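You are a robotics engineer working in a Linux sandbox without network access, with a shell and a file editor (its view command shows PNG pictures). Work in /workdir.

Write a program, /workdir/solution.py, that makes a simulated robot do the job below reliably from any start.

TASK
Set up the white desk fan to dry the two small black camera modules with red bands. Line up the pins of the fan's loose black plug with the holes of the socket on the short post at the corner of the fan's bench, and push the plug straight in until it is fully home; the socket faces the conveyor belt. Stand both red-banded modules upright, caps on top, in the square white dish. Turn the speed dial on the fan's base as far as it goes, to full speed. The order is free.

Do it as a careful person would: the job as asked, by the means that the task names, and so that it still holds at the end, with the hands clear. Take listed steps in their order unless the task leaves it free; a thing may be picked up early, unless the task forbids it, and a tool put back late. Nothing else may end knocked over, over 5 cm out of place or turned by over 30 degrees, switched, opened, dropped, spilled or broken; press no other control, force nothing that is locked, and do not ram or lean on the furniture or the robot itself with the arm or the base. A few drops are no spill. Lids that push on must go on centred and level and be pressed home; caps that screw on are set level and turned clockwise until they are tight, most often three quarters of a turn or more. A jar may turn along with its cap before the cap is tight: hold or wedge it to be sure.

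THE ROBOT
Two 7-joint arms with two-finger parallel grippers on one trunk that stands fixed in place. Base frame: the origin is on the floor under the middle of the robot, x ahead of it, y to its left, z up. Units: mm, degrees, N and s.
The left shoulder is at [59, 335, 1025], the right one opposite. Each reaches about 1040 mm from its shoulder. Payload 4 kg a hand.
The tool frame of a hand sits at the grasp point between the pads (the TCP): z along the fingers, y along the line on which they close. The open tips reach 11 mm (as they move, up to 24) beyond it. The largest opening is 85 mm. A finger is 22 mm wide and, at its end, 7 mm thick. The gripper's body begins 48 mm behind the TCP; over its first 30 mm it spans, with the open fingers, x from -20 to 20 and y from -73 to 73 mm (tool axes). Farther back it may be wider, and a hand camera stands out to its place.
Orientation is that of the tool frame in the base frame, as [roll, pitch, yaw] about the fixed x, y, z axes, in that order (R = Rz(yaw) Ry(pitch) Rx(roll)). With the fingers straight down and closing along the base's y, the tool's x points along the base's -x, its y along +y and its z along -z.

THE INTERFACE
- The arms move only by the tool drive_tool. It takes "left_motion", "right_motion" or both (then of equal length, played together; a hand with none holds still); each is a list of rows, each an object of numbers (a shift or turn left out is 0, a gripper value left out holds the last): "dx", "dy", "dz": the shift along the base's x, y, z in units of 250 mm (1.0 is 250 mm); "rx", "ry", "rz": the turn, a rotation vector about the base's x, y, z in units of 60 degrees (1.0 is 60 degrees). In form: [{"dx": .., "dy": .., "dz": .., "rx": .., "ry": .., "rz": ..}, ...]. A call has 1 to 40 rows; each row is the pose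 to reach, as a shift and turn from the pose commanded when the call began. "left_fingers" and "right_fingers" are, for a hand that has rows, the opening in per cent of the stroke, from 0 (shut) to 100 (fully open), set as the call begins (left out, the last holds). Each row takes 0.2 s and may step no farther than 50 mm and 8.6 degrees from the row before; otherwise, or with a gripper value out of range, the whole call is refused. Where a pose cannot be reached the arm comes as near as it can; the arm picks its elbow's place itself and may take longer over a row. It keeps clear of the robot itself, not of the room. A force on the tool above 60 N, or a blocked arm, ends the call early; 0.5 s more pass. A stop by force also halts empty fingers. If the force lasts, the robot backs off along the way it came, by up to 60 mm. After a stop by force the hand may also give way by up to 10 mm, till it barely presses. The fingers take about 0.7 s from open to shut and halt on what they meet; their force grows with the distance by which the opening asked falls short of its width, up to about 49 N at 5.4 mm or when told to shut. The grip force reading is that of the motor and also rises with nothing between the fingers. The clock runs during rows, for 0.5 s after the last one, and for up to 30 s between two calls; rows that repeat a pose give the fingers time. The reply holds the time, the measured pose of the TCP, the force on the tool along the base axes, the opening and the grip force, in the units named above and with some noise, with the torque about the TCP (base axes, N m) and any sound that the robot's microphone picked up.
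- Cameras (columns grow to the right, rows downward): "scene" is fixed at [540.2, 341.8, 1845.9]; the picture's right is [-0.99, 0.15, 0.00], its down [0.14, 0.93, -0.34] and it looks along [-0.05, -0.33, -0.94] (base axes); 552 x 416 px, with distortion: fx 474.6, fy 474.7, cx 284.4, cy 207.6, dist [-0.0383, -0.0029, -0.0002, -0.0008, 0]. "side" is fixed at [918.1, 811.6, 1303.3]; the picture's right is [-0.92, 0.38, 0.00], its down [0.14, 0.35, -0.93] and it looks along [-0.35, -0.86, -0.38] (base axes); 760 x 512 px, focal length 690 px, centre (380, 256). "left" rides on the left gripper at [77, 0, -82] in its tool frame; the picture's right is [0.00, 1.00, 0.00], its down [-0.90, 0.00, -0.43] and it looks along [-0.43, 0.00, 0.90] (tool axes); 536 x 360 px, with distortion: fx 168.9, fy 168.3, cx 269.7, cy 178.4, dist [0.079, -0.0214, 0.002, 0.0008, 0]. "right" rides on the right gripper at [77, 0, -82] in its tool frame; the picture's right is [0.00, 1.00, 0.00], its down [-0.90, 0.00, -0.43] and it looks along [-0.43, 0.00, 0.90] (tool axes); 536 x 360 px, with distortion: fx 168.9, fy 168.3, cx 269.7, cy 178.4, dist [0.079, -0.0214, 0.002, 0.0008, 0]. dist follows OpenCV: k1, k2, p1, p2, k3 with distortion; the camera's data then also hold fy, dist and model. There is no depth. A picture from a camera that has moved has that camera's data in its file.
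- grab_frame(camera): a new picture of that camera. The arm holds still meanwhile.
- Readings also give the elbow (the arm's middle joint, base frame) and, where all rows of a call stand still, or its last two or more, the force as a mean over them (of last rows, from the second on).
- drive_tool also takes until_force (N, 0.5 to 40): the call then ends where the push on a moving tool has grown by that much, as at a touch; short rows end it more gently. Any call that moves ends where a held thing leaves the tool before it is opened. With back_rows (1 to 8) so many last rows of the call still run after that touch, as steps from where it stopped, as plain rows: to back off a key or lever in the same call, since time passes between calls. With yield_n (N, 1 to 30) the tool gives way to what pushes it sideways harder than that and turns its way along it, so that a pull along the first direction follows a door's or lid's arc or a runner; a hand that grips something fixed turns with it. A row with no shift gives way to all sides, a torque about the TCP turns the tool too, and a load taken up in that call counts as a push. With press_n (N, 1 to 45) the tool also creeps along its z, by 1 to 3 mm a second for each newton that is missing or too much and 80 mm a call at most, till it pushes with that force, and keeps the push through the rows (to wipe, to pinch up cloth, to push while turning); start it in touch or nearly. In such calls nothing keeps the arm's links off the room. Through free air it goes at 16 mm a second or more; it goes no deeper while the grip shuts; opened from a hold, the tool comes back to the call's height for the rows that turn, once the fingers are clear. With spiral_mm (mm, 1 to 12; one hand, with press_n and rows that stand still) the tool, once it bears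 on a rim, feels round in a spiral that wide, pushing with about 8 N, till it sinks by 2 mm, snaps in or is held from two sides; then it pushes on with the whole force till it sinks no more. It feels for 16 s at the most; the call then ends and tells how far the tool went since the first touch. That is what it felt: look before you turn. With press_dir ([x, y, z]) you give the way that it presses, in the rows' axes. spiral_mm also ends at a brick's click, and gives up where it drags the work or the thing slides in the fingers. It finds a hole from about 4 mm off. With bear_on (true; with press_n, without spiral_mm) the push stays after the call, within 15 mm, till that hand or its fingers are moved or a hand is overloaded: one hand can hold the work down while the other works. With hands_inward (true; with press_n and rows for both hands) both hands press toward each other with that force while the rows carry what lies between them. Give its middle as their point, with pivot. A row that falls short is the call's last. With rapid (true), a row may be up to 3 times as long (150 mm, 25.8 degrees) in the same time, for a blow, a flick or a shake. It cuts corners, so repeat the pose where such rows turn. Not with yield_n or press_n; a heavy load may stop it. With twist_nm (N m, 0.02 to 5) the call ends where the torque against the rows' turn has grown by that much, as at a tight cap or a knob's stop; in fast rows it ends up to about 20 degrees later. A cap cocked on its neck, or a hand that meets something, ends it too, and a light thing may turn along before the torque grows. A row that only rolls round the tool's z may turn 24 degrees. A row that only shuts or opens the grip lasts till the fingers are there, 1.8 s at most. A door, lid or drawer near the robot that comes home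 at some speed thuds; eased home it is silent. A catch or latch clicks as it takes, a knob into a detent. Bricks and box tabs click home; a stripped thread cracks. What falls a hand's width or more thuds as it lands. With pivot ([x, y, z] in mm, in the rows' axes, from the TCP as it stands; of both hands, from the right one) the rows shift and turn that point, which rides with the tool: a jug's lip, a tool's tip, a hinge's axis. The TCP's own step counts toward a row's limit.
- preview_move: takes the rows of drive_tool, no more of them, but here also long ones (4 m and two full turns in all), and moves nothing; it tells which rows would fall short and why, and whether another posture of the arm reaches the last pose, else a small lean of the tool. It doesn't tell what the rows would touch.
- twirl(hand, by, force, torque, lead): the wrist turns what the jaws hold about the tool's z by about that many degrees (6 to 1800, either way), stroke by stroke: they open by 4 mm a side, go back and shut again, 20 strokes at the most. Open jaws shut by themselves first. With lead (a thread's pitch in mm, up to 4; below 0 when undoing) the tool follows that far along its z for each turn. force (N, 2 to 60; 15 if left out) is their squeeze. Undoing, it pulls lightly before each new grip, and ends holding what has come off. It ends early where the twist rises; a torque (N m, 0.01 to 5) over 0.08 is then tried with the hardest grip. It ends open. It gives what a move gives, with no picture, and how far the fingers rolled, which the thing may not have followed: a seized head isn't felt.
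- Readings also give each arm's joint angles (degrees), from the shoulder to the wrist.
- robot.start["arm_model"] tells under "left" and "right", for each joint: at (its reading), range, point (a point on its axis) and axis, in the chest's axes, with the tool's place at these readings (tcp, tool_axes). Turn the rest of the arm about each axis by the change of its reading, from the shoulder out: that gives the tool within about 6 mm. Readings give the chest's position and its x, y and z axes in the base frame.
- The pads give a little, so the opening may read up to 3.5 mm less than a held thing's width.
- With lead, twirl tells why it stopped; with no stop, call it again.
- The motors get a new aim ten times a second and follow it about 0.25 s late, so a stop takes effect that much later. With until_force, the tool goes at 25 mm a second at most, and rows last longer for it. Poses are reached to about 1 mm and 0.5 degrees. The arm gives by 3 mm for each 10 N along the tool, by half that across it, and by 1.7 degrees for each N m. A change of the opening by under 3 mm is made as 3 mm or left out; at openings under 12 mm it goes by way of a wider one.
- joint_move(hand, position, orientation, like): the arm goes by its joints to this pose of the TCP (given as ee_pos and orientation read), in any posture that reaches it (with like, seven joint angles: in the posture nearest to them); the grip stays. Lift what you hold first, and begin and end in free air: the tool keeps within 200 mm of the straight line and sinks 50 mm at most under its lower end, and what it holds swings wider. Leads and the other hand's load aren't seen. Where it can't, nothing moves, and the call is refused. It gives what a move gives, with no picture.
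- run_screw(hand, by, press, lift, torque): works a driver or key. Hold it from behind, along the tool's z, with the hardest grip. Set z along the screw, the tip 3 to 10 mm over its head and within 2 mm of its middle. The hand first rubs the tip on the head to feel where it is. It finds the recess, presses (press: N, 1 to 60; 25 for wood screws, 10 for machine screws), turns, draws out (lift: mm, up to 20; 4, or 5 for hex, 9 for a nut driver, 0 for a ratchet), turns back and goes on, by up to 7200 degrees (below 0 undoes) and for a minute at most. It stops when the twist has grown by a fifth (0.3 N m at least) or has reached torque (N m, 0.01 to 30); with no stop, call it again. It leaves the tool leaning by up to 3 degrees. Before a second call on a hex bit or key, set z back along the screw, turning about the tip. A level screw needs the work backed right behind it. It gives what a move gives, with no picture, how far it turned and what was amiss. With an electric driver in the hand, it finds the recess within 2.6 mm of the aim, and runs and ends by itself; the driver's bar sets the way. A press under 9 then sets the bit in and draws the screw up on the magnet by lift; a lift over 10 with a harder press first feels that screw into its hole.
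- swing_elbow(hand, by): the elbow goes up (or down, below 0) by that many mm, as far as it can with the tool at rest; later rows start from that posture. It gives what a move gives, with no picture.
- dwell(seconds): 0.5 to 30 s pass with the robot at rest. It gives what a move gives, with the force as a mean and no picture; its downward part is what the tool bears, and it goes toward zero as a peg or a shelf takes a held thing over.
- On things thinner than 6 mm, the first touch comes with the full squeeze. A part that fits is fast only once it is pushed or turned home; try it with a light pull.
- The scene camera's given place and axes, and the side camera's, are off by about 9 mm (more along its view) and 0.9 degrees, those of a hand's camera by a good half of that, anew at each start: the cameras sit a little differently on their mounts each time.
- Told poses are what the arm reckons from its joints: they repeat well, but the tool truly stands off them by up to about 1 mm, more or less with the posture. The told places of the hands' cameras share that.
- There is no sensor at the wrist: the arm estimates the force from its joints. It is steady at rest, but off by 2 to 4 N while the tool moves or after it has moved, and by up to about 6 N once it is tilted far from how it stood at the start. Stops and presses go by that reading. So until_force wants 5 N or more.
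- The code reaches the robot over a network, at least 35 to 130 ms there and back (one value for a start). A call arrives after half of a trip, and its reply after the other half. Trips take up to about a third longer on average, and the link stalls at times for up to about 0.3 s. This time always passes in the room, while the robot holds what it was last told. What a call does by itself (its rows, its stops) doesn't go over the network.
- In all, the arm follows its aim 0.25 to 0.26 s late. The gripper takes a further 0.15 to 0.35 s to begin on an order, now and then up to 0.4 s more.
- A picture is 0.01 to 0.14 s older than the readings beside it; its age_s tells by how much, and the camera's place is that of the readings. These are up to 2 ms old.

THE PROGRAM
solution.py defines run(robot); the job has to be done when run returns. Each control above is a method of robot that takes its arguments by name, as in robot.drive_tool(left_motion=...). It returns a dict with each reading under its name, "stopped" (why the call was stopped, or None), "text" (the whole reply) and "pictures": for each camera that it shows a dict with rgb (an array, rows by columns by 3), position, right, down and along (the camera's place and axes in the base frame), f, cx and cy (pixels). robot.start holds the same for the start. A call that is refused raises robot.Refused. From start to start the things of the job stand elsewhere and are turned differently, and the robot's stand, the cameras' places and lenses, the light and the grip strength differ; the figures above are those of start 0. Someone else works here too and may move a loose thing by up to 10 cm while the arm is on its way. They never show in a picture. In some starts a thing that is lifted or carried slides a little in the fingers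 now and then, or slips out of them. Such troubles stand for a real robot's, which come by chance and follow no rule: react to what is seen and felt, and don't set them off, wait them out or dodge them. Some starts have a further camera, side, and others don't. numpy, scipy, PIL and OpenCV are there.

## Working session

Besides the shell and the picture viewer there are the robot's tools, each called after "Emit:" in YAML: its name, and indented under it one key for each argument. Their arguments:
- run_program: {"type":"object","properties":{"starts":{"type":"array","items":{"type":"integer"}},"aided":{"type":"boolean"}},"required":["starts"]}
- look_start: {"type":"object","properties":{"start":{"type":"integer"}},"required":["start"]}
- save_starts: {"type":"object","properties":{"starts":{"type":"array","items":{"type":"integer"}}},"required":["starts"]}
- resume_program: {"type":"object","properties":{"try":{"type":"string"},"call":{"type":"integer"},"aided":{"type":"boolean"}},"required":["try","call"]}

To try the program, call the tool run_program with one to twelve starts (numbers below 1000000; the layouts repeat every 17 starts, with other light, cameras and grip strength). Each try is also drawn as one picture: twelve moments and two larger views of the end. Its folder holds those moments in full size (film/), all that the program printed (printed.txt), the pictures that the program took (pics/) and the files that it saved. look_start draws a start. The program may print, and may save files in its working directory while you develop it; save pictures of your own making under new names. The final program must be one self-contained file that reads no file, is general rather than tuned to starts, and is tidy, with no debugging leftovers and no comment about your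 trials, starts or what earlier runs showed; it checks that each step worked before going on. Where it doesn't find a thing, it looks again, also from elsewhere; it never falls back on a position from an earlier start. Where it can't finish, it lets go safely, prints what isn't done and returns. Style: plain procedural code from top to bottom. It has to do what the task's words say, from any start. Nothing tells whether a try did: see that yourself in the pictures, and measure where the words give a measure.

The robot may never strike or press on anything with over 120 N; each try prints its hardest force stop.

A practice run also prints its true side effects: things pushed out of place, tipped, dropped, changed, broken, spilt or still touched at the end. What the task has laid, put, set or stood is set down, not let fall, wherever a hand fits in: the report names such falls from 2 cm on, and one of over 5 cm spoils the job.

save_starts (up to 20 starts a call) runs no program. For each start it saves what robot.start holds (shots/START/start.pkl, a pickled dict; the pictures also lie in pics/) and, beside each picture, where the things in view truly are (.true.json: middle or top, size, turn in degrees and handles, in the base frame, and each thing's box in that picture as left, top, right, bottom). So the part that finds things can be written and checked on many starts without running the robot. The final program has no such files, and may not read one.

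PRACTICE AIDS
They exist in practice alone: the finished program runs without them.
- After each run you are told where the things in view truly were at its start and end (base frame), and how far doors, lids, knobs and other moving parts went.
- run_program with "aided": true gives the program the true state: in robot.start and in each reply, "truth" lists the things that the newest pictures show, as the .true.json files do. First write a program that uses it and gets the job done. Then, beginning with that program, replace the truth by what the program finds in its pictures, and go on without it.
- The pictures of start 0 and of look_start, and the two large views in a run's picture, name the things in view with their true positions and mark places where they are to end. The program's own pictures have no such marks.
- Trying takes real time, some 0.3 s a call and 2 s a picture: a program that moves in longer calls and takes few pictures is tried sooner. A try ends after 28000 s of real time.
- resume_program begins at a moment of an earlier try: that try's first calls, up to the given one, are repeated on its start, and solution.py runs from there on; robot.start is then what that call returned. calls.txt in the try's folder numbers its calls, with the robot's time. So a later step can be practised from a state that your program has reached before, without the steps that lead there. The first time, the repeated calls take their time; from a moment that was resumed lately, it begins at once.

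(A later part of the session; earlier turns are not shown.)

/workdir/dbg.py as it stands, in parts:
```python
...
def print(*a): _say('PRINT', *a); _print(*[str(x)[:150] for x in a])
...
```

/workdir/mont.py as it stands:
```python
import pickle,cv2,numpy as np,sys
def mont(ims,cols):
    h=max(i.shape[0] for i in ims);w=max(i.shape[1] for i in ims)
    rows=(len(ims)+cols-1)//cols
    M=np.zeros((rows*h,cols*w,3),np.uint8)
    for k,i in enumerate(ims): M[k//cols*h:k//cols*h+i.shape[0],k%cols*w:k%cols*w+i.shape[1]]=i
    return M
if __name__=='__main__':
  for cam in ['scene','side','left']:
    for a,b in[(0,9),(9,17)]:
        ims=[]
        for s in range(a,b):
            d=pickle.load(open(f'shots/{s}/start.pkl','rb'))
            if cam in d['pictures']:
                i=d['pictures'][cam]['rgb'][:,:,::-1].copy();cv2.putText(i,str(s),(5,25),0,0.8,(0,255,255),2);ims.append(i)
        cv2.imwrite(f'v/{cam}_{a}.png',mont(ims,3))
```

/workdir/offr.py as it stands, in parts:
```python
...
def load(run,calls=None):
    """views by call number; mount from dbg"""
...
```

```bash
cd /workdir && cat src/h_hand.py src/i_modules.py
```

```text
# ---------------------------------------------------------------- picking up and setting down

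def hover(pose):
    return shifted(backed(pose, 45), 32 * UP)


def held_at(grip, thing):
    """The tool's pose for a grip that is given in the thing's own frame."""
    return thing[0] + thing[1] @ grip[0], thing[1] @ grip[1]


def clutter_gap(pose, opening, thing, radius):
    """How far the hand stays from the cord and whatever else lies about, counted up to 12."""
    points = world["clutter"]
    ranges = np.linalg.norm(points - thing[0], axis=1)
    hand = hand_points(opening) @ pose[1].T + pose[0]
    return min(12.0, cKDTree(points[(ranges > radius) & (ranges < 200)]).query(hand[hand[:, 2] < world["bench"] + 55])[0].min())


def still_there(parts, thing):
    layers = ["blot" if in_dish(thing[0]) else "thing"]
    cuts = cutouts_round([take_view()], thing[0], [40, 40, 20], layers, "seen" if in_dish(thing[0]) else "seen_dark")
    shape = placed([(points, values[:1]) for points, values in parts], thing)
    state['dbg']=misfit(shape, cuts)
    return bool(cuts) and misfit(shape, cuts)[0] < 0.3


def gripping(width):
    return abs(opening_now() - width) < 4 and state["reading"]["left_gripper_force"] > 2


def pick_up(name, thing, route, grasp):
    width, closing, opening = GRIPS[name]
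    if not go(route):
        raise Trouble(f"the arm found no way to the {name}")
    if not still_there(parts_of(name), thing):
        raise Trouble(f"the {name} has moved")
    if drive([grasp], opening, step=8, rest=2, until_force=10):
        raise Trouble(f"the hand met something on its way to the {name}")
    set_fingers(closing)
    if not gripping(width):
        raise Trouble(f"the fingers did not close on the {name} as planned")
    state["held"] = {"name": name, "width": opening_now(), "opening": opening, "trail": [grasp]}


def still_held():
    if state["held"] and not gripping(state["held"]["width"]):
        state["held"] = None
    return state["held"] is not None


def carry(poses, **options):
    name = state["held"]["name"]
    for pose in poses:
        stop = drive([pose], **options)
        if not still_held():
            raise Trouble(f"the {name} slipped out of the fingers")
        if stop or np.linalg.norm(tool_pose()[0] - pose[0]) > 8:
            raise Trouble(f"the hand was stopped while carrying the {name}")
        if np.linalg.norm(force_now()[:2]) > 8.5:
            raise Trouble(f"something holds the {name} back")
        state["held"]["trail"].append(pose)


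def lower_to(pose, beyond=7.0):
    """Go down until what is held touches; gives how far above the pose that was."""
    if tool_pose()[0][2] > pose[0][2] + 22:
        drive([shifted(pose, 16 * UP)], step=10, until_force=9)
    for force in (5, 9):
        drive([shifted(pose, -beyond * UP)], step=3, until_force=force)
        height = tool_pose()[0][2] - pose[0][2]
        if height < 2.5:
            break
    return height


def let_go():
    set_fingers(state["held"]["opening"] if state["held"] else opening_now() + 10)
    state["held"] = None


def back_off():
    """Take the empty hand up or back, whichever way is freer, and open it."""
    solids, here = obstacles(-50), tool_pose()
    if hand_gap(here, STROKE, travel_obstacles()) < 5:
        goals = [shifted(here, 65 * UP), shifted(backed(here, 45), 50 * UP), shifted(backed(here, 90), 30 * UP)]
        goals.sort(key=lambda goal: -min(6, way_gap([here, goal], round(opening_now()), solids)))
        drive([goals[0]], step=15)
    set_fingers(STROKE)


def put_back():
    """After a mishap: set what is still held down where it came from, and get the hand clear."""
    if still_held():
        trail = state["held"]["trail"]
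        for pose in trail[:0:-1]:
            if still_held():
                drive([pose], step=15)
        if still_held():
            lower_to(trail[0], 12)
    if opening_now() < STROKE - 10:
        let_go()
    back_off()


def swing(start, goal, yaw):
    """Poses from one to the other that turn by the yaw about the vertical on the way."""
    count = int(abs(yaw) / 60) + 1
    rest = turn_between(start[1], turn(-yaw * UP) @ goal[1])
    return [(start[0] + (goal[0] - start[0]) * part, turn(yaw * part * UP) @ turn(rest * part) @ start[1])
            for part in np.arange(1, count + 1) / count]


def free_places(wanted):
    """Bare places on the bench near a wanted one."""
    return peaks(world["free"] * (200 - plan_distance(wanted)), 0, 60)[:3]


def relay_grip(parts, before, after, axes, width):
    """The deepest grip across a thing's middle that keeps the fingers off the bench, both before and after."""
    local = before.T @ axes
    tip = sum(lie[2] * (3.5 + max(lowest(placed(parts, (np.zeros(3), lie))), -13.5) + 11 * abs(lie[2] @ local[:, 0]))
              for lie in ([before] if before[2] @ after[2] > 0.5 else [before, after]))
    return tip - local[:, 2] * tip_reach(width), local


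def plan_relay(name, thing, turns, places, solids):
    """Each turn gives the azimuth of the fingers, how far the thing is tipped over that way, and its yaw."""
    parts, (width, _, opening) = parts_of(name), GRIPS[name]
    for (azimuth, tumble, yaw), place in itertools.product(turns, places):
        end = resting(parts, place, turn(yaw * UP) @ turn(tumble * heading(azimuth + 90)) @ thing[1])
        lifted, above = (on_bench(0.85 * thing[0] + 0.15 * end[0], 68), thing[1]), (on_bench(end[0], 68), end[1])
        poses = [thing, lifted] + swing(lifted, above, yaw) + [end]
        for pitch, roll in itertools.product((45, 57, 33, 22) if tumble else (85, 70, 55, 42, 30), (0, 180)):
            grip = relay_grip(parts, thing[1], end[1], tool_axes(azimuth, pitch, roll), width)
            way = [held_at(grip, pose) for pose in poses]
            route = route_for([hover(way[0])] + way + [hover(way[-1])], opening, solids, 4)
            if route is not None:
                return route, way, end
    return None


def relay(name, thing, turns, places, solids):
    """Pick a thing up and set it down again so that it is easier to get at; gives its new place."""
    plan = plan_relay(name, thing, turns, places, solids)
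    if plan is None:
        raise Trouble(f"the hand cannot get at the {name}")
    route, way, end = plan
    pick_up(name, thing, route, way[0])
    carry(way[1:-1], step=15)
    if lower_to(way[-1]) > 12 and still_held():
        raise Trouble(f"the {name} did not get down to the bench")
    let_go()
    drive([hover(way[-1])], step=12)
    back_off()
    return end[0]
# ---------------------------------------------------------------- standing the modules in the dish

def is_upright(thing):
    return thing[1][2, 2] > 0.75


def is_placed(module):
    return is_upright(module) and in_dish(module[0])


def module_grasp(foot, azimuth, pitch, height):
    """The fingers' lower edges pass the module's axis at a height over its foot; the flatter they lie, the farther they pass it."""
    axes = tool_axes(azimuth, pitch)
    return foot + height * UP - axes @ [-11, 0, tip_reach(2 * MODULE_RADIUS) - max(60 - pitch, 0) / 5.5], axes


def wall_gaps(spots, points):
    """For each spot in the dish, how far points about it stay from the walls."""
    everywhere = spots[:, None] + points
    inside, above = DISH_INNER - dish_reach(everywhere), everywhere[..., 2] - world["bench"] - DISH_HEIGHT
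    return np.where(above > 0, np.hypot(np.maximum(inside, 0), above), inside).min(1)


def arm_gets_there(places, axes):
    """For each place of the TCP, whether it is within reach with the wrist and forearm well clear of the fan."""
    wrists = places - WRIST_TO_TCP * axes[:, 2]
    ranges = np.linalg.norm(state["shoulder"] - wrists, axis=1, keepdims=True)
    balls = np.stack([wrists + axes[:, 2] * step for step in (0, 60, 120)]
                     + [wrists + (state["shoulder"] - wrists) / ranges * step for step in (50, 100, 150)], 1)
    return (ranges[:, 0] < WRIST_REACH) & (np.min([distance_to(solid, balls).min(1) for solid in fan_solids()], axis=0) > 62)


def dish_placings(standing):
    """Ways to put a module into the dish, beside those standing there or leaving room for the second one."""
    ticks = np.arange(-40, 41, 4.0)
    grid = on_bench(world["dish"], DISH_FLOOR) + np.array([(x, y, 0) for x in ticks for y in ticks]) @ turn(world["dish"][2] * UP).T
    for (height, drop, margin), pitch, side in itertools.product(PLACINGS, range(65, 24, -5), (0, -8, 8, -16, 16, -23, -30)):
        azimuth = bearing(world["dish"]) + side
        offset, axes = module_grasp(drop * UP, azimuth, pitch, height)
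        spots = grid[arm_gets_there(grid + offset, axes)]
        hand = hand_points(35) @ axes.T + offset
        hand = np.vstack([hand[hand[:, 2] < DISH_HEIGHT + 20], circle(MODULE_RADIUS, drop)])
        walls = wall_gaps(spots, hand)
        spots, walls = spots[walls >= margin], walls[walls >= margin]
        if len(spots) > 60:
            spots, walls = spots[::3], walls[::3]
        if not len(spots):
            continue
        hand = hand[hand[:, 2] < MODULE_HEIGHT + 20]
        if standing:
            scores = np.minimum(walls, np.min([distance_to(solid, spots[:, None] + hand).min(1)
                                               for solid in module_solids(standing)], axis=0))
        else:
            first = module_solids([(MODULE_HEIGHT / 2 * UP, np.eye(3))])[0]
            room = distance_to(first, (spots[:, None] - spots)[:, :, None] + hand).min(2)
            scores = np.minimum(walls, np.minimum(room, walls[:, None]).max(0))
        if scores.max() >= margin:
            yield (spots[scores.argmax()] + offset, axes), azimuth, pitch, height, drop


def plan_move_to_dish(module, others):
    standing = [other for other in others if in_dish(other[0])]
    solids = obstacles(-2) + dish_solids() + module_solids(others)
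    for goal, azimuth, pitch, height, drop in itertools.islice(dish_placings(standing), 40):
        above = shifted(goal, (DISH_HEIGHT + 8 - drop) * UP)
        if route_for([above, goal], 35, solids, 3) is None:
            continue
        grasps = [module_grasp(on_bench(module[0]), azimuth + side, pitch, height) for side in (0, -20, 20, -40, 40, -65, 65, -90)]
        for grasp in sorted(grasps, key=lambda grasp: -clutter_gap(grasp, 42, module, 24)):
            lifted = shifted(grasp, (above[0][2] - grasp[0][2]) * UP)
            if way_gap([hover(grasp), grasp, lifted], 42, solids) >= 5:
                route = route_for([hover(grasp), grasp, lifted, above, goal], 35, solids, 3)
                if route is not None:
                    return route, grasp, [lifted, above], goal, drop
    return None


def move_to_dish(module, others):
    plan = plan_move_to_dish(module, others)
    if plan is None:
        return False
    route, grasp, way, goal, drop = plan
    pick_up("module", module, route, grasp)
    carry(way, step=18)
    dish = fit_dish([take_view()], world["dish"])
    if dish is None or np.linalg.norm(dish[:2] - world["dish"][:2]) > 7 or abs(wrap(dish[2] - world["dish"][2], 90)) > 6:
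        raise Trouble("the dish has moved")
    if lower_to(goal, 0 if drop else 7) > 9 and still_held():
        raise Trouble("the module did not get down to the dish's floor")
    state["held"] = None
    set_fingers(34)
    drive([way[-1]], step=12)
    back_off()
    return True


def module_turns(module, ahead):
    """Ways to bring a module nearer to standing on open bench, for an arm that points ahead there."""
    sides = ahead + np.array([0, -40, 40, -90, 90])
    if is_upright(module):
        return [(azimuth, 0, wrap(ahead - azimuth)) for azimuth in sides]
    if module[1][2, 2] < -0.75:
        return [(azimuth, 90, wrap(side - azimuth)) for side in sides[::-1] for azimuth in sides]
    footward = azimuth_of(-module[1][:, 2])
    return ([(footward, 90, wrap(side - footward - 180)) for side in sides]
            + [(footward + end, 0, wrap(side - footward)) for side in sides for end in (0, 180)])


def relay_module(module, others):
    return relay("module", module, module_turns(module, bearing(module[0])), free_places(plug_home(260)[0]),
                 obstacles(-3) + dish_solids() + module_solids(others))


def stand_modules():
    modules = locate_modules()
    for _ in range(8):
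        waiting = [module for module in modules if not is_placed(module)]
        if not waiting:
            break
        module = min(waiting, key=lambda module: (not in_dish(module[0]), np.linalg.norm(module[0][:2] - world["dish"][:2])))
        others = [other for other in modules if other is not module]
        if is_upright(module) and move_to_dish(module, others):
            found = modules_in_dish() + [other for other in others if not in_dish(other[0])]
        else:
            found = others + new_module(look_at_module(relay_module(module, others)), others)
        if len(found) < len(modules):
            raise Trouble("a module is not where it was put")
        modules = found
    if sum(map(is_placed, modules)) < 2:
        raise Trouble("fewer than two modules stand in the dish")
```

```bash
cd /workdir && cat src/j_plug.py src/k_dial.py src/z_run.py; cat dbg.py x_drop.py x_par.py
```

```text
# ---------------------------------------------------------------- plugging in

def plug_grip(lean, roll):
    """Across the plug's width, from its back, leaning away from the cord; the fingers stay short of its face."""
    axes = turn([-lean, 0, 0]) @ np.array([[0, 1, 0], [1, 0, 0], [0, 0, -1.0]]) @ turn([0, 0, roll])
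    tip = np.array([0, -3, 3.5 - PLUG_HALF[2] + 11 * abs(np.sin(np.radians(lean)))])
    return tip - axes[:, 2] * tip_reach(2 * PLUG_HALF[0]), axes


def plug_home(short=0.0):
    holes, axes = world["socket"]
    return holes + (PLUG_HALF[2] + short) * axes[:, 2], axes


def cord_outlet():
    """About where the cord leaves the fan's base: on the side toward the socket's front."""
    sides = [on_bench(world["fan"]) + BASE_RADIUS * heading(world["fan_azimuth"] + side) for side in (90, -90)]
    return min(sides, key=lambda side: np.linalg.norm(side - world["socket"][0]))


def nose_azimuth(plug):
    """Where the end opposite the cord points when the plug lies with its pins down."""
    return azimuth_of(plug[1][:, 0]) + 90


def yaw_to_socket(plug):
    """The turn about the vertical that faces the plug toward the socket without putting a loop in its cord."""
    now, then = [azimuth_of(place - cord_outlet()) for place in (plug[0], world["socket"][0])]
    return wrap(azimuth_of(-world["socket"][1][:, 2]) - then) + wrap(then - now) - wrap(nose_azimuth(plug) - now)


def turning_spot(distance):
    """A place in front of the socket where the cord is slack."""
    return on_bench(plug_home(distance)[0] + 0.15 * (cord_outlet() - plug_home()[0]), 70)


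def plan_plugging(plug):
    """The plug is turned round where its cord is slack, hanging under the hand, and then tipped toward the socket."""
    yaw, solids = yaw_to_socket(plug), obstacles(0) + dish_solids()
    spot = turning_spot(105)
    for lean, roll in itertools.product((22, 35, 48, 10), (180, 0) if yaw > 100 else (0, 180)):
        hanging = plug_home()[1] @ turn([lean - 90, 0, 0])
        poses = [plug, (on_bench(plug[0], 62), plug[1])] + [(spot, turn(-yaw * UP) @ hanging)] * int(abs(yaw) > 100)
        poses += swing(poses[-1], (spot, hanging), yaw) + [plug_home(PIN_LENGTH + 25), plug_home(PIN_LENGTH + 6)]
        grip = plug_grip(lean, roll)
        way = [held_at(grip, pose) for pose in poses]
        if way_gap([hover(way[0]), way[0]], 49, solids) >= 6:
            route = route_for([hover(way[0])] + way, 36, solids, 8)
            if route is not None:
                return route, grip, way
    return None


def relay_plug(plug):
    """Lay it down with its cord about straight, tipping it back if it lies on its nose or its back."""
    yaw, noseward = yaw_to_socket(plug), nose_azimuth(plug)
    tilt = wrap(np.degrees(np.arctan2(*plug[1][2, 1:])) + 80) - 80
    level = resting(plug_parts(), plug[0], turn((noseward - 90) * UP) @ turn([tilt, 0, 0]))
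    yaws = [yaw - left for left in (115, 140, 85, 165, 55, 190, 25)]
    turns = [(noseward + 180, min(tumble, 20 - tilt), change) for tumble in (120, 80, 45) for change in yaws if tilt < -30]
    turns += [(noseward + end, 0, change) for change in yaws for end in (180, 0) if abs(change) > 15]
    place = cord_outlet() + 0.72 * CORD_REACH * unit(cord_outlet() - on_bench(world["fan"]))
    return relay("plug", level, turns, free_places(place), obstacles(-3) + dish_solids())


def short_of(goal):
    return (tool_pose()[0] - goal[0]) @ world["socket"][1][:, 2]


def push_on(goal, force):
    """Push along the socket's axis, harder and harder, till the plug snaps home or the force or the goal is passed."""
    outward = world["socket"][1][:, 2]
    for _ in range(25):
        spare = force - np.linalg.norm(force_now())
        if heard("snap") or spare < 0 or short_of(goal) < -3:
            break
        if drive([shifted(state["aim"], -np.clip(spare / 4, 1.2, 5) * outward)], step=2.5, rest=2, loaded=True):
            break
    world["home"] = heard("snap")


def ease_off():
    drive([shifted(tool_pose(), -world["socket"][1][:, 2])], step=5, rest=2, loaded=True)


def push_in(goal):
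    """Push the held plug in, feeling round for the holes if the pins bear on the face; tells whether they went in.

    That is judged under a push that is too light to make the plug slide in the fingers.
    """
    def pins_in():
        return world["home"] or short_of(goal) < PIN_LENGTH - 6

    outward = world["socket"][1][:, 2]
    world["home"] = False
    drive([shifted(goal, 4 * outward)], step=2, until_force=15)
    if short_of(goal) < PIN_LENGTH - 2.5:
        push_on(goal, FIRM_PUSH)
    if not pins_in():
        ease_off()
        drive([], rest=3, press_n=FIRM_PUSH, press_dir=(-outward).tolist(), spiral_mm=7)
        state["aim"] = tool_pose()
        push_on(goal, FIRM_PUSH)
    entered = pins_in()
    state["dbg0"]=short_of(goal)
    if entered:
        push_on(goal, HARDEST_PUSH)
    ease_off()
    state['dbg']=state["dbg0"],(tool_pose()[0] - goal[0]) @ world["socket"][1],world["home"]
    return entered


def offer_plug():
    plug = locate_plug()
    for _ in range(4):
        plan = plan_plugging(plug)
        if plan is not None:
            break
        plug = look_at_plug(relay_plug(plug))
        if plug is None:
            raise Trouble("the plug is not where it was put")
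    else:
        raise Trouble("the plug cannot be brought to the socket")
    route, grip, way = plan
    pick_up("plug", plug, route, way[0])
    carry(way[1:], step=15)
    if not push_in(held_at(grip, plug_home())):
        raise Trouble("the pins did not go into the holes")
    let_go()
    drive([backed(tool_pose(), 45)], step=10)
    back_off()


def plug_seen_in_socket():
    """Whether something black stands before the middle of the white plate."""
    holes, axes = world["socket"]
    view = look_at(holes, azimuth_of(-axes[:, 2]) + 15, 42, 165)
    if view is None:
        raise Trouble("the socket cannot be seen")
    body, plate = [sample(view, "grey", holes + points @ axes.T) for points in (circle(10, 14), circle(34, 0))]
    state['dbg']=np.median(body),np.percentile(plate, 65)
    return np.median(body) < 0.55 * np.percentile(plate, 65)


def press_home():
    """Push on the plug's back with the shut fingertips, which also feel how far it stands out."""
    outward = world["socket"][1][:, 2]
    axes = tool_axes(azimuth_of(-outward), 22)
    goal = plug_home(PLUG_HALF[2])[0] - axes @ [11, 0, tip_reach(0)], axes
    way = [shifted(goal, 75 * outward + 30 * UP), shifted(goal, 25 * outward)]
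    route = route_for(way + [goal], 0, obstacles(0), 5)
    if route is None or not go(route):
        raise Trouble("the arm found no way to the plug's back")
    set_fingers(0)
    drive([way[1]], step=12)
    drive([shifted(goal, -8 * outward)], step=2, until_force=8)
    if short_of(goal) > -4:
        push_on(goal, HARDEST_PUSH)
        ease_off()
        world["home"] |= abs(short_of(goal)) < 1.2
    state['dbg']=short_of(goal),world["home"]
    drive(way[::-1], step=10)
    set_fingers(STROKE)


def plug_in():
    if "home" in world and not plug_seen_in_socket():
        del world["home"]
        measure_socket()
    if "home" not in world:
        offer_plug()
        if not plug_seen_in_socket():
            raise Trouble("the plug is not in the socket")
    if not world["home"]:
        press_home()
    if not world["home"]:
        raise Trouble("the plug is not fully home")
# ---------------------------------------------------------------- turning the dial

def dial_pinch(side):
    """The hand lies almost level under the fan's cage, at an angle round the knob from the fan's front."""
    axes = tool_axes(world["fan_azimuth"] + side + 180, 6)
    return on_bench(world["dial"], KNOB_TOP + 2.5) - 16 * axes[:, 2], axes


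def plan_strokes():
    """The route to the dial, the way in, and the angles between which the hand can swing about the knob."""
    solids = obstacles(0) + dish_solids()
    sides = [side for side in range(0, 360, 2) if within_reach(dial_pinch(side)) and hand_gap(dial_pinch(side), 43, solids) >= 6]
    for first, last in sorted(itertools.product(sides, sides), key=lambda pair: -min(pair[0] - pair[1], 22)):
        if 6 <= first - last <= 26:
            way = [shifted(backed(dial_pinch(first), 125), 55 * UP), backed(dial_pinch(first), 55), dial_pinch(first)]
            route = route_for(way + [dial_pinch((first + last) / 2), dial_pinch(last)], 43, solids, 5.5)
            if route is not None:
                return route, way, first, last
    raise Trouble("the hand cannot get at the dial")


def turn_dial_by(angle, squeeze):
    route, way, first, last = plan_strokes()
    if not go(route):
        raise Trouble("the arm found no way to the dial")
    drive([way[1]], 43, step=15)
    knob = fit_knob([take_view()], world["dial"])
    if knob is None or np.linalg.norm(knob[:2] - world["dial"]) > 5:
        raise Trouble("the fan has moved")
    if drive([way[2]], step=8, rest=2, until_force=10):
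        raise Trouble("the hand met something on its way to the dial")
    strokes = int(np.ceil(angle / (first - last)))
    arc = [dial_pinch(side) for side in np.linspace(first, first - angle / strokes, 6)]
    for _ in range(strokes):
        set_fingers(2 * KNOB_RADIUS - squeeze)
        if abs(opening_now() - 2 * KNOB_RADIUS) > 4 or drive(arc[1:], rest=1, loaded=True):
            raise Trouble("the knob could not be turned")
        set_fingers(42)
        drive(arc[-2::-1], rest=1, loaded=True)
    drive(way[1::-1], step=20)
    set_fingers(STROKE)


def turn_dial():
    turned = locate_dial()
    for squeeze in (3, 4, 6):
        turn_dial_by(max(DIAL_TRAVEL - turned, 0) + 9, squeeze)
        turned = locate_dial()
        if turned > DIAL_TRAVEL - 7:
            return
    raise Trouble("the dial stands short of its stop")
# ---------------------------------------------------------------- the job

def begin(robot):
    start = robot.start
    world.clear()
    world["bench"] = BENCH_HEIGHT
    state.update(robot=robot, reading=start, hands={}, refused=[], held=None, mount=np.zeros(6),
                 chest=np.array(start["chest position"], float), chest_axes=np.array(start["chest axes"], float).T,
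                 model={key: np.array(value, float) for key, value in start["arm_model"]["left"].items()})
    state["shoulder"] = arm_frames(joint_angles())[1][1]
    (position, axes), camera = tool_pose(), start["pictures"]["left"]
    state["camera"] = (camera["position"] - position) @ axes, camera["along"] @ axes
    drive([(state["chest"] + [260, -380, 175], tool_pose("right")[1])], hand="right", step=45)


def find_fan_and_socket():
    world.pop("socket", None)
    locate_socket(locate_fan())
    measure_socket()
    locate_dial()


def attempt(step, tries):
    """Do a step, starting it afresh after each mishap; tells whether it got done."""
    for _ in range(tries):
        try:
            step()
            return True
        except (Trouble, state["robot"].Refused) as trouble:
            print(f"{step.__name__}: {trouble}")
            put_back()
    return False


def park():
    route = route_to(np.array(state["robot"].start["left_joint angles"], float))
    if route is None or not go(route):
        drive([shifted(tool_pose(), 60 * UP)], step=15, until_force=10)


def run(robot):
    begin(robot)
    jobs = {stand_modules: "the two modules standing in the dish", plug_in: "the plug fully home in the socket",
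            turn_dial: "the dial at full speed"}
    done = dict.fromkeys(jobs, False)
    if attempt(find_fan_and_socket, 3):
        # A job that is done already is only looked at, so the last two make sure that nothing came undone.
        for job, tries in ((stand_modules, 7), (plug_in, 6), (turn_dial, 4), (stand_modules, 3), (plug_in, 3)):
            done[job] = attempt(job, tries)
    attempt(park, 1)
    undone = [text for job, text in jobs.items() if not done[job]]
    print("Not done: " + "; ".join(undone) if undone else "All done.")


import pickle, time, traceback
np.set_printoptions(precision=1, suppress=True, linewidth=200)
_LOG, _TXT = [], []
def _say(*a):
    _TXT.append(f"{len(_LOG)} t={state['reading']['time']:.0f} " + " ".join(str(x) for x in a))
class _Proxy:
    def __init__(s, r): s.r = r; s.start = r.start; s.Refused = r.Refused
    def __getattr__(s, n):
        def f(**k):
            try: out = getattr(s.r, n)(**k)
            except s.Refused as e:
                _LOG.append((n, k, str(e))); _say('REFUSED', n, e); raise
            _LOG.append((n, k, out))
            L = [l for l in out['text'].splitlines() if 'heard' in l or 'short' in l or 'first touch' in l]
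            if n != 'grab_frame' and (out['stopped'] or L): _say(n, 'STOP' if out['stopped'] else '', (out['stopped'] or '')[:85], L or '', np.array(out['left_ee_pos']), np.array(out['left_wrist_force']), out['left_width'])
            return out
        return f
def _fmt(x):
    if isinstance(x, tuple) and len(x) == 2 and getattr(x[1], 'shape', 0) == (3, 3):
        return f"<{x[0]} yaw {azimuth_of(x[1][:,1])-90:.0f} z {x[1][:,2].round(2).tolist()}>"
    if isinstance(x, list): return '[' + ', '.join(map(_fmt, x)) + ']' if len(x) < 6 and not (x and isinstance(x[0], dict)) else f'list{len(x)}'
    return str(x)[:100]
def _trace(name, show=True):
    g = globals()[name]
    def f(*a, **k):
        state.pop('dbg', None)
        out = g(*a, **k)
        d = state.pop('dbg', None)
        with np.printoptions(precision=2): d = '' if d is None else str(d).replace('array', '').replace(', dtype=float32', '').replace('np.float64', '').replace('np.float32', '')
        _say(name, _fmt(out) if show else out is not None, d)
        return out
    f.__name__ = name; globals()[name] = f
for _n in _TRACED if '_TRACED' in globals() else 'fit_fan fit_knob fit_dish calibrate module_places fit_module plug_places fit_plug still_there lower_to locate_dial yaw_to_socket relay push_in plug_seen_in_socket press_home stand_modules plug_in turn_dial'.split():
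    if _n in globals(): _trace(_n)
for _n in 'plan_move_to_dish plan_plugging plan_relay pick_up'.split(): _trace(_n, False)
def _lean(o):
    if isinstance(o, str): return o
    return dict(o, pictures={c: {k: v for k, v in p.items() if k != 'rgb'} for c, p in o.get('pictures', {}).items()})
_print = print
def print(*a): _say('PRINT', *a); _print(*[str(x)[:150] for x in a])
_run = run
def run(robot):
    try: _run(_Proxy(robot))
    finally:
        _say('end', {k: _fmt(v) for k, v in world.items() if k not in ('clutter', 'free')}, state['mount'], 'cpu', time.process_time())
        open('dbg.txt', 'w').write('\n'.join(_TXT) + '\n')
        if '_REPLAY' not in globals(): pickle.dump((_lean(robot.start), [(n, k, _lean(o)) for n, k, o in _LOG]), open('log.pkl', 'wb'))


_carry = carry
_drops = {"module": DROPS[0], "plug": DROPS[1]}
def carry(poses, **options):
    name = state["held"]["name"]
    if "rng" not in state:
        state["rng"] = np.random.default_rng(int(state["robot"].start["pictures"]["left"]["rgb"].sum()) + SEED)
    rng = state["rng"]
    if _drops[name] <= 0:
        return _carry(poses, **options)
    _drops[name] -= 1
    fine = [p for a, b in zip([tool_pose()] + poses, poses) for p in between(a, b, 15, 6)]
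    k = int(len(fine) * rng.uniform(*PART[name]))
    drive(fine[:max(k, 1)], **options)
    at = tool_pose()[0]
    drive(fine[k:k + 3] or [fine[-1]], GRIPS[name][0] + 8, rest=3, **options)
    set_fingers(GRIPS[name][1])
    print("TEST DROP", name, k, len(fine), at.round())
    if not still_held():
        raise Trouble(f"the {name} slipped out of the fingers")
    return _carry(fine[k + 3:], **options)


DROPS=(2,1)
SEED=0
PART={"module":(0.45,1.0),"plug":(0.3,1.0)}
```

```bash
cd /workdir && cat offr.py; cat pv.py | head -30; grep -n "PRINT\|push_in\|fit_plug \|still_there" runs/028_start3/dbg.txt | cut -c1-230 | tail -50
```

```text
import pickle,sys,json,glob,time,re
for f in sorted(glob.glob('src/[a-k]_*.py'))+['src/z_run.py']: exec(compile(open(f).read(),f,'exec'))
np.set_printoptions(precision=2,suppress=True,linewidth=170)
from fake import Fake
from mont import mont
from pv import pics
CAM=np.array([[0,1,0],[-.9026,0,-.4305],[-.4305,0,.9026]]).T
def load(run,calls=None):
    """views by call number; mount from dbg"""
    begin(Fake(0,globals()));V={}
    txt=open(f'runs/{run}/dbg.txt').read();end=txt.splitlines()[-1]
    state['mount']=np.array(re.search(r"\} \[(.*)\]",end).group(1).split(),float);world['bench']=float(re.search(r"'bench': '([\d.]+)",end).group(1))
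    for c,f in pics(run).items():
        if calls is not None and c not in calls: continue
        p=json.load(open(f[:-3]+'json'));p['rgb']=cv2.imread(f)[...,::-1].copy()
        R=np.column_stack([p['right'],p['down'],p['along']])@CAM.T
        state['reading']=dict(state['reading'],left_ee_pos=p['position']-R@[77,0,-82],left_orientation=Rotation.from_matrix(R).as_euler('xyz',degrees=True),left_width=85)
        V[c]=make_view(p);V[c]['rgb']=p['rgb']
    return V
def dbg(run,pat): return [(int(l.split()[0]),l) for l in open(f'runs/{run}/dbg.txt') if re.search(pat,l) and l[0].isdigit()]
def grabs(run): return list(pics(run))
def before(run,call,n): return [c for c in grabs(run) if c<=call][-n:]
def overlay(v,parts,w=90,size=300,gamma=0.6,txt=''):
    c=project(v,np.vstack([p for p,_ in parts]).mean(0));x,y=int(np.clip(c[0],0,535)-w//2),int(np.clip(c[1],0,359)-w//2);s=size/w
    P=cv2.copyMakeBorder(v['rgb'],w*2,w*2,w*2,w*2,0)[y+2*w:y+3*w,x+2*w:x+3*w,::-1]
    i=(255*(cv2.resize(P,(size,size),interpolation=cv2.INTER_CUBIC)/255.)**gamma).astype(np.uint8)
    for C,_ in parts:
        uv=(project(v,C)-[x,y]+0.5)*s-0.5
        cv2.polylines(i,[np.round(cv2.convexHull(uv.astype(np.float32))*16).astype(np.int32)],True,(0,255,255),1,cv2.LINE_AA,4)
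    cv2.putText(i,txt,(3,14),0,0.5,(255,255,255),1);return i
def put(ims,cols,scale=1): cv2.imwrite('v/c.png',cv2.resize(mont(ims,cols),None,fx=scale,fy=scale,interpolation=cv2.INTER_AREA))
def sock(run):
    e=open(f'runs/{run}/dbg.txt').read().splitlines()[-1];m=re.search(r"'socket': '<\[(.*?)\] yaw.*?z (\[.*?\])",e)
    world['socket']=(np.array(m.group(1).split(),float),socket_axes(azimuth_of(eval(m.group(2)))))
def nums(l): return np.array(re.search(r'\[([-\d. ]+)\]',l).group(1).split(),float)
def crop(v,layer,p,w=110,size=260):
    c=project(v,p);x,y=int(c[0]-w//2),int(c[1]-w//2);im=v['rgb'][...,::-1] if layer=='rgb' else np.dstack([(np.clip(v[layer],0,1)*255).astype(np.uint8)]*3)
    return cv2.resize(cv2.copyMakeBorder(im,w,w,w,w,0)[y+w:y+2*w,x+w:x+2*w],(size,size),interpolation=cv2.INTER_CUBIC)
import sys,glob,cv2,numpy as np
from mont import mont
def pics(run):
    g=[int(l.split()[0]) for l in open(f'runs/{run}/calls.txt') if 'grab_frame' in l]
    return dict(zip(g,[f for f in sorted(glob.glob(f'runs/{run}/pics/*_left.png'),key=lambda f:int(f.split('/')[-1].split('_')[0]))][1:]))
if __name__=='__main__':
    run,a,b=sys.argv[1],int(sys.argv[2]),int(sys.argv[3]);w=int(sys.argv[4]) if len(sys.argv)>4 else 0
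    ims=[]
    for c,f in pics(run).items():
        if a<=c<=b:
            i=cv2.imread(f)
            if w: i=cv2.resize(i[max(0,178-w//2):178+w//2,268-w//2:268+w//2],(330,330),interpolation=cv2.INTER_CUBIC)
            else: i=cv2.resize(i,None,fx=.8,fy=.8,interpolation=cv2.INTER_AREA)
            i=(255*(i/255.)**.7).astype(np.uint8);cv2.putText(i,str(c),(3,16),0,.6,(0,255,255),2);ims.append(i)
    cv2.imwrite('v/c.png',mont(ims,4 if w else 3))
28:65 t=141 PRINT TEST DROP module 15 19 [770.  48. 844.]
29:65 t=141 PRINT stand_modules: the module slipped out of the fingers
43:90 t=194 PRINT stand_modules: the hand cannot get at the module
57:117 t=261 PRINT stand_modules: the hand cannot get at the module
71:144 t=328 PRINT stand_modules: the hand cannot get at the module
85:171 t=394 PRINT stand_modules: the hand cannot get at the module
99:198 t=461 PRINT stand_modules: the hand cannot get at the module
113:225 t=528 PRINT stand_modules: the hand cannot get at the module
117:246 t=579 fit_plug <[490.  100.4 787.9] yaw -101 z [-0.43, 0.15, 0.89]> (([0.03]), (0.0), ([506.41, 705.07, 671.61, 907.94]))
118:252 t=593 fit_plug <[489.8 100.6 788. ] yaw -102 z [-0.44, 0.09, 0.89]> (([0.03]), (0.0), ([1066.4 , 1416.96, 1406.58, 1150.19]))
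121:257 t=609 still_there True [0.04]
123:262 t=625 PRINT TEST DROP plug 22 59 [474.  79. 847.]
125:314 t=683 push_in True ((10.819054535289704), ([ 0.97,  1.86, -4.17]), False)
127:320 t=699 PRINT plug_in: the plug is not in the socket
138:355 t=756 fit_plug <[390.5  11.  787.2] yaw -238 z [-0.23, -0.52, 0.82]> (([0.07]), (0.00233795), ([266.75, 304.4 , 343.66, 350.78]))
139:362 t=769 fit_plug <[390.4  11.2 787. ] yaw -240 z [-0.27, -0.5, 0.82]> (([0.08]), (0.0012759966), ([499.96, 499.43, 636.8 , 657.36]))
144:366 t=802 still_there True [0.1]
145:368 t=809 PRINT plug_in: the fingers did not close on the plug as planned
149:386 t=848 fit_plug <[390.1  11.1 787.1] yaw -236 z [-0.24, -0.54, 0.81]> (([0.07]), (0.0), ([245.99, 284.13, 320.53, 329.75]))
150:393 t=862 fit_plug <[390.1  11.3 786.5] yaw -239 z [-0.3, -0.5, 0.81]> (([0.08]), (0.005037011), ([556.48, 559.17, 722.76, 735.23]))
155:397 t=897 still_there True [0.1]
156:399 t=903 PRINT plug_in: the fingers did not close on the plug as planned
160:417 t=943 fit_plug <[390.2  11.  787. ] yaw -237 z [-0.25, -0.53, 0.81]> (([0.06]), (0.0), ([266.02, 294.5 , 342.88, 346.86]))
161:424 t=956 fit_plug <[390.1  11.2 786.7] yaw -239 z [-0.32, -0.5, 0.81]> (([0.07]), (0.0043781428), ([487.72, 487.4 , 635.91, 646.37]))
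166:428 t=990 still_there True [0.1]
167:430 t=996 PRINT plug_in: the fingers did not close on the plug as planned
171:449 t=1037 fit_plug <[390.1  10.8 786.7] yaw -237 z [-0.3, -0.49, 0.82]> (([0.06]), (1.7114138e-05), ([306.63, 334.87, 386.8 , 415.34]))
172:456 t=1050 fit_plug <[390.   10.9 786.6] yaw -241 z [-0.31, -0.49, 0.82]> (([0.08]), (0.0076487185), ([520.07, 521.26, 667.35, 690.42]))
177:460 t=1084 still_there True [0.08]
178:462 t=1090 PRINT plug_in: the fingers did not close on the plug as planned
182:481 t=1130 fit_plug <[390.   10.9 787.7] yaw -236 z [-0.26, -0.52, 0.82]> (([0.06]), (0.0), ([277.6 , 301.92, 353.39, 375.27]))
183:488 t=1144 fit_plug <[389.8  11.  787.2] yaw -240 z [-0.3, -0.49, 0.82]> (([0.08]), (0.00546624), ([546.32, 543.57, 703.75, 732.08]))
188:492 t=1178 still_there True [0.09]
189:494 t=1184 PRINT plug_in: the fingers did not close on the plug as planned
217:570 t=1344 PRINT stand_modules: the hand cannot get at the module
231:599 t=1420 PRINT stand_modules: the hand cannot get at the module
245:628 t=1496 PRINT stand_modules: the hand cannot get at the module
249:648 t=1546 fit_plug <[389.8  11.3 786.9] yaw -237 z [-0.29, -0.51, 0.81]> (([0.06]), (0.0), ([267.64, 295.17, 349.19, 349.94]))
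250:655 t=1559 fit_plug <[389.7  11.4 786.7] yaw -240 z [-0.34, -0.46, 0.82]> (([0.08]), (0.00013771601), ([516.24, 520.05, 654.04, 662.31]))
255:659 t=1589 still_there True [0.08]
256:661 t=1596 PRINT plug_in: the fingers did not close on the plug as planned
260:682 t=1638 fit_plug <[390.1  11.2 786.1] yaw -236 z [-0.35, -0.5, 0.79]> (([0.06]), (0.0003074576), ([278.09, 308.14, 355.48, 357.22]))
261:689 t=1652 fit_plug <[389.7  11.4 786.8] yaw -240 z [-0.32, -0.49, 0.81]> (([0.07]), (0.00646316), ([555.59, 607.13, 714.75, 732.17]))
266:693 t=1686 still_there True [0.08]
267:695 t=1692 PRINT plug_in: the fingers did not close on the plug as planned
271:713 t=1732 fit_plug <[389.7  11.3 786. ] yaw -237 z [-0.37, -0.47, 0.8]> (([0.06]), (0.0), ([251.12, 277.03, 322.16, 329.94]))
272:720 t=1745 fit_plug <[389.4  11.3 786.3] yaw -240 z [-0.36, -0.45, 0.82]> (([0.08]), (0.0030623798), ([541.12, 597.63, 708.8 , 720.83]))
277:724 t=1778 still_there True [0.07]
278:726 t=1785 PRINT plug_in: the fingers did not close on the plug as planned
279:730 t=1795 PRINT Not done: the two modules standing in the dish; the plug fully home in the socket
```

```bash
cd /workdir && sed -n 121,146p runs/028_start3/dbg.txt | cut -c1-230; ls runs/028_start3; python pv.py 028_start3 345 368 140; python - <<'E'
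import pickle,numpy as np
s,L=pickle.load(open('/workdir/runs/028_start3/log.pkl','rb'))
for i in range(364,372):
    n,k,o=L[i]; print(i,n,o['left_width'],o['left_gripper_force'],o['left_wrist_force'],o['left_ee_pos'], [t for t in o.get('truth',[]) if 'plug' in str(t.get('name'))])
E
```

```text
257 t=609 still_there True [0.04]
259 t=616 pick_up False 
262 t=625 PRINT TEST DROP plug 22 59 [474.  79. 847.]
297 t=656 drive_tool STOP stopped in row 11 (left hand): the force on the tool changed by as much as was asked;  [392.2  39.3 851. ] [ 3.8  2.  -1.5] 37.2
314 t=683 push_in True ((10.819054535289704), ([ 0.97,  1.86, -4.17]), False)
320 t=699 plug_seen_in_socket False ((0.88800734), (0.99340653))
320 t=699 PRINT plug_in: the plug is not in the socket
323 t=702 plug_seen_in_socket False ((0.88753694), (0.99250484))
325 t=703 calibrate 1 
328 t=708 calibrate 2 
331 t=713 calibrate 3 
333 t=716 calibrate 4 
335 t=719 calibrate 5 
338 t=724 calibrate 6 
347 t=740 fit_fan [ 606.3 -153.4] [0.07]
347 t=740 fit_dish [828.9   6.4  26.8] [0.02]
347 t=740 plug_places [[395.  15.], [542. 192.]] 
355 t=756 fit_plug <[390.5  11.  787.2] yaw -238 z [-0.23, -0.52, 0.82]> (([0.07]), (0.00233795), ([266.75, 304.4 , 343.66, 350.78]))
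362 t=769 fit_plug <[390.4  11.2 787. ] yaw -240 z [-0.27, -0.5, 0.82]> (([0.08]), (0.0012759966), ([499.96, 499.43, 636.8 , 657.36]))
362 t=769 yaw_to_socket 6.063232535748 
362 t=769 plan_plugging False 
362 t=769 yaw_to_socket 6.063232535748 
362 t=769 plan_relay True 
366 t=802 still_there True [0.1]
368 t=809 PRINT plug_in: the fingers did not close on the plug as planned
379 t=832 fit_fan [ 606.5 -153.8] [0.07]
calls.txt
dbg.txt
film
film.png
log.pkl
pics
printed.txt
solution.py
364 joint_move 84.7 0.1 [3.3, 0.5, -0.4] [408.5, 25.9, 875.7] [{'name': 'desk fan plug', 'centre': [393.0, 15.0, 779.0], 'size': [36.0, 40.0, 43.0], 'yaw': 137.0, 'tilt': 42, 'foot_top_z': [746.0, 812.0]}]Traceback (most recent call last):
  File "<stdin>", line 4, in <module>
KeyError: 'left_width'
```

View /workdir/v/c.png

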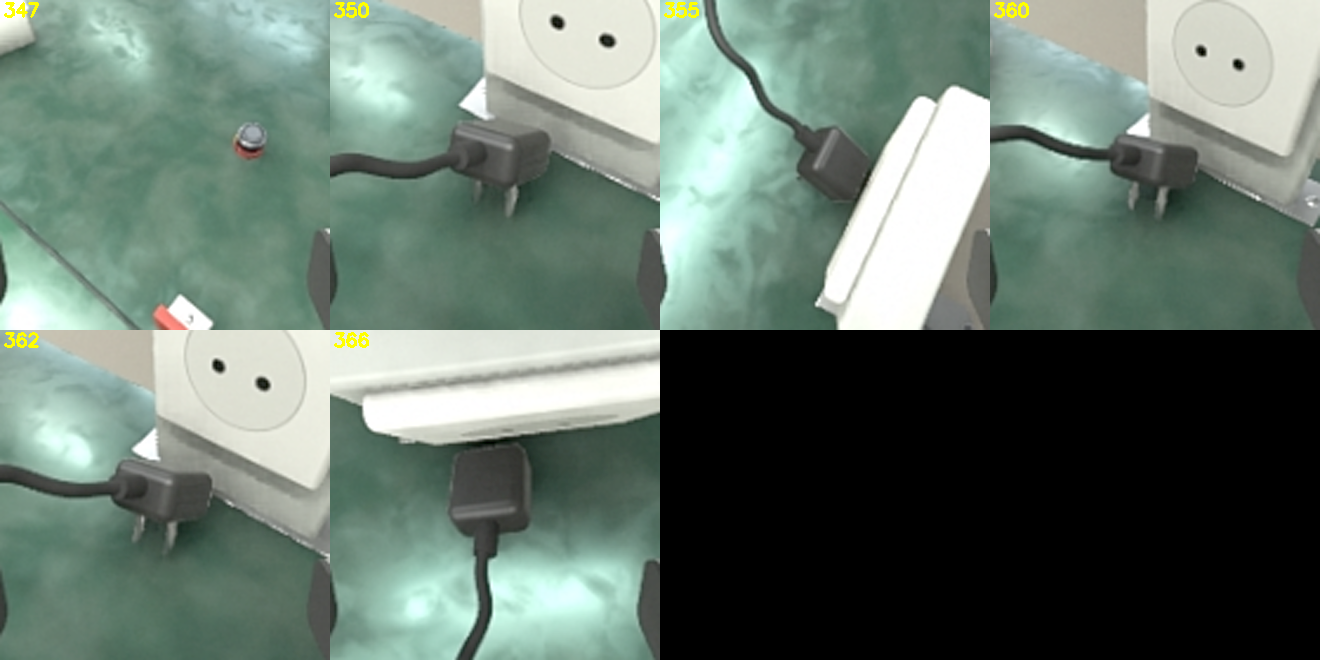

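```bash
cd /workdir && python - <<'E'
import pickle,numpy as np
from scipy.spatial.transform import Rotation as R
np.set_printoptions(precision=2,suppress=True)
for run,rng in (('028_start3',range(364,372)),):
  s,L=pickle.load(open(f'/workdir/runs/{run}/log.pkl','rb'))
  for i in rng:
    n,k,o=L[i]
    if 'left_width' in o: print(i,n,k.get('left_fingers'),o['left_width'],o['left_gripper_force'],o['left_wrist_force'],o['left_ee_pos'],R.from_euler('xyz',o['left_orientation'],degrees=True).as_matrix()[:,2], [(t['centre'],t['yaw'],t.get('tilt')) for t in o.get('truth',[]) if 'plug' in str(t.get('name'))])
E
grep -n "PRINT\|push_in\|fit_plug \|still_there\|plan_" runs/028_start0/dbg.txt | cut -c1-200 | sed -n 18,50p
```

```text
364 joint_move None 84.7 0.1 [3.3, 0.5, -0.4] [408.5, 25.9, 875.7] [-0.27 -0.21 -0.94] [([393.0, 15.0, 779.0], 137.0, 42)]
366 drive_tool 57.64705882352941 48.7 0.1 [1.1, -0.8, 0.9] [396.3, 16.2, 801.6] [-0.26 -0.22 -0.94] [([393.0, 15.0, 779.0], 137.0, 42)]
367 drive_tool 0.0 41.3 42.5 [0.9, -0.2, 1.4] [396.5, 16.1, 801.9] [-0.26 -0.22 -0.94] [([393.0, 15.0, 778.0], 137.0, 43)]
368 drive_tool 60.35294117647059 51.6 0.1 [1.1, -0.5, 1.0] [396.5, 16.1, 802.0] [-0.26 -0.22 -0.94] [([393.0, 15.0, 779.0], 137.0, 42)]
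369 drive_tool None 51.6 0.1 [2.2, -0.3, -1.8] [396.9, 16.0, 866.9] [-0.26 -0.22 -0.94] [([393.0, 15.0, 779.0], 137.0, 42)]
370 drive_tool 100.0 85.2 0.1 [2.2, -0.4, -1.7] [396.9, 15.9, 866.8] [-0.26 -0.22 -0.94] [([393.0, 15.0, 779.0], 137.0, 42)]
371 joint_move None 85.2 0.0 [-0.7, -0.3, -1.8] [624.5, 183.2, 1083.7] [ 0.75 -0.36 -0.55] [([393.0, 15.0, 779.0], 137.0, 42)]
118:237 t=536 PRINT stand_modules: the hand cannot get at the module
122:257 t=581 fit_plug <[519.3 121.2 789. ] yaw -84 z [-0.4, -0.03, 0.91]> (([0.03]), (0.0), ([145.17, 275.93, 208.33, 197.59]))
123:263 t=595 fit_plug <[519.4 121.4 788.9] yaw -84 z [-0.41, -0.07, 0.91]> (([0.03]), (0.0), ([398.35, 604.57, 603.54, 460.98]))
125:263 t=595 plan_plugging True 
126:268 t=610 still_there True [0.04]
128:273 t=626 PRINT TEST DROP plug 24 58 [510. 111. 848.]
131:315 t=685 push_in False ((23.80269584200789), ([ 0.7 ,  7.76, 23.73]), False)
132:315 t=685 PRINT plug_in: the pins did not go into the holes
146:384 t=778 fit_plug <[494.6 130.4 781. ] yaw 2 z [-0.94, -0.02, 0.33]> (([0.05]), (0.0), ([126.52, 126.84, 326.94, 320.91]))
147:390 t=793 fit_plug <[494.4 130.5 781.3] yaw 2 z [-0.94, -0.02, 0.33]> (([0.05]), (0.0012883717), ([309.04, 310.03, 657.3 , 641.62]))
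149:390 t=793 plan_plugging False 
151:390 t=793 plan_relay True 
152:395 t=804 still_there True [0.29]
153:397 t=810 PRINT plug_in: the fingers did not close on the plug as planned
157:416 t=846 fit_plug <[491.6 129.8 780.9] yaw 5 z [-0.94, -0.07, 0.33]> (([0.05]), (3.91515e-06), ([147.85, 414.21, 382.06, 372.88]))
158:424 t=866 fit_plug <[491.7 129.8 781.2] yaw 5 z [-0.94, -0.07, 0.33]> (([0.05]), (0.00097493466), ([315.43, 620.68, 698.53, 692.76]))
160:424 t=866 plan_plugging False 
162:424 t=866 plan_relay True 
163:429 t=879 still_there True [0.29]
164:431 t=885 PRINT plug_in: the fingers did not close on the plug as planned
168:449 t=921 fit_plug <[490.  128.9 781.3] yaw 6 z [-0.94, -0.09, 0.33]> (([0.05]), (0.0), ([139.13, 145.96, 354.98, 334.16]))
169:457 t=940 fit_plug <[490.2 128.8 781.2] yaw 6 z [-0.94, -0.09, 0.33]> (([0.05]), (0.0003461311), ([296.93, 297.61, 653.85, 634.95]))
171:457 t=940 plan_plugging False 
173:457 t=940 plan_relay True 
174:462 t=951 still_there True [0.28]
175:464 t=957 PRINT plug_in: the fingers did not close on the plug as planned
179:483 t=993 fit_plug <[489.  128.6 781. ] yaw 7 z [-0.94, -0.09, 0.33]> (([0.05]), (0.0011501334), ([142.06, 146.09, 379.24, 350.23]))
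180:491 t=1013 fit_plug <[489.1 128.8 781.4] yaw 7 z [-0.94, -0.09, 0.34]> (([0.05]), (0.00434734), ([319.33, 590.87, 674.5 , 655.68]))
182:491 t=1013 plan_plugging False 
184:491 t=1013 plan_relay True 
185:496 t=1026 still_there True [0.29]
186:498 t=1032 PRINT plug_in: the fingers did not close on the plug as planned
190:517 t=1069 fit_plug <[487.1 128.  781.5] yaw 8 z [-0.94, -0.11, 0.33]> (([0.05]), (0.00035000156), ([145.18, 144.38, 378.57, 352.39]))
```

```bash
cd /workdir && for d in runs/02[0-7]_* runs/01[5-9]_*; do if [ -f $d/dbg.txt ]; then r=$(grep "PRINT" $d/dbg.txt | grep -v "All done" | sed 's/.*PRINT //' | uniq -c | tr '\n' ';' | tr -s ' ' | cut -c1-260); [ -n "$r" ] && echo "$(basename $d): $r"; fi; done
```

```text
023_start18:  10 stand_modules: the dish has moved; 1 Not done: the two modules standing in the dish;
023_start26:  2 stand_modules: the module slipped out of the fingers;
023_start28:  1 stand_modules: the module slipped out of the fingers;
023_start31:  1 stand_modules: the module slipped out of the fingers;
023_start38:  7 stand_modules: the dish has moved; 1 plug_in: the plug has moved; 2 plug_in: the hand was stopped while carrying the plug; 1 plug_in: the plug cannot be brought to the socket; 3 stand_modules: the dish has moved; 1 Not done: the two modules standing in the 
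025_start47:  10 stand_modules: the fingers did not close on the module as planned; 1 Not done: the two modules standing in the dish;
027_start40:  1 plug_in: the plug slipped out of the fingers;
027_start48:  1 stand_modules: a module is not where it was put;
015_start12:  1 plug_in: the plug cannot be brought to the socket; 1 plug_in: the pins did not go into the holes; 4 plug_in: the fingers did not close on the plug as planned; 1 Not done: the plug fully home in the socket;
015_start13:  1 plug_in: the plug slipped out of the fingers;
015_start3:  1 stand_modules: a module is not where it was put; 6 stand_modules: fewer than two modules stand in the dish; 1 plug_in: the pins did not go into the holes; 1 Not done: the two modules standing in the dish;
015_start5:  1 plug_in: the plug slipped out of the fingers;
019_start12:  1 plug_in: the plug slipped out of the fingers;
019_start14:  1 plug_in: the arm found no way to the plug;
019_start38:  1 stand_modules: the module slipped out of the fingers; 1 plug_in: the plug slipped out of the fingers; 1 plug_in: the plug is not in the socket; 7 plug_in: the plug was not found; 1 Not done: the plug fully home in the socket;
```

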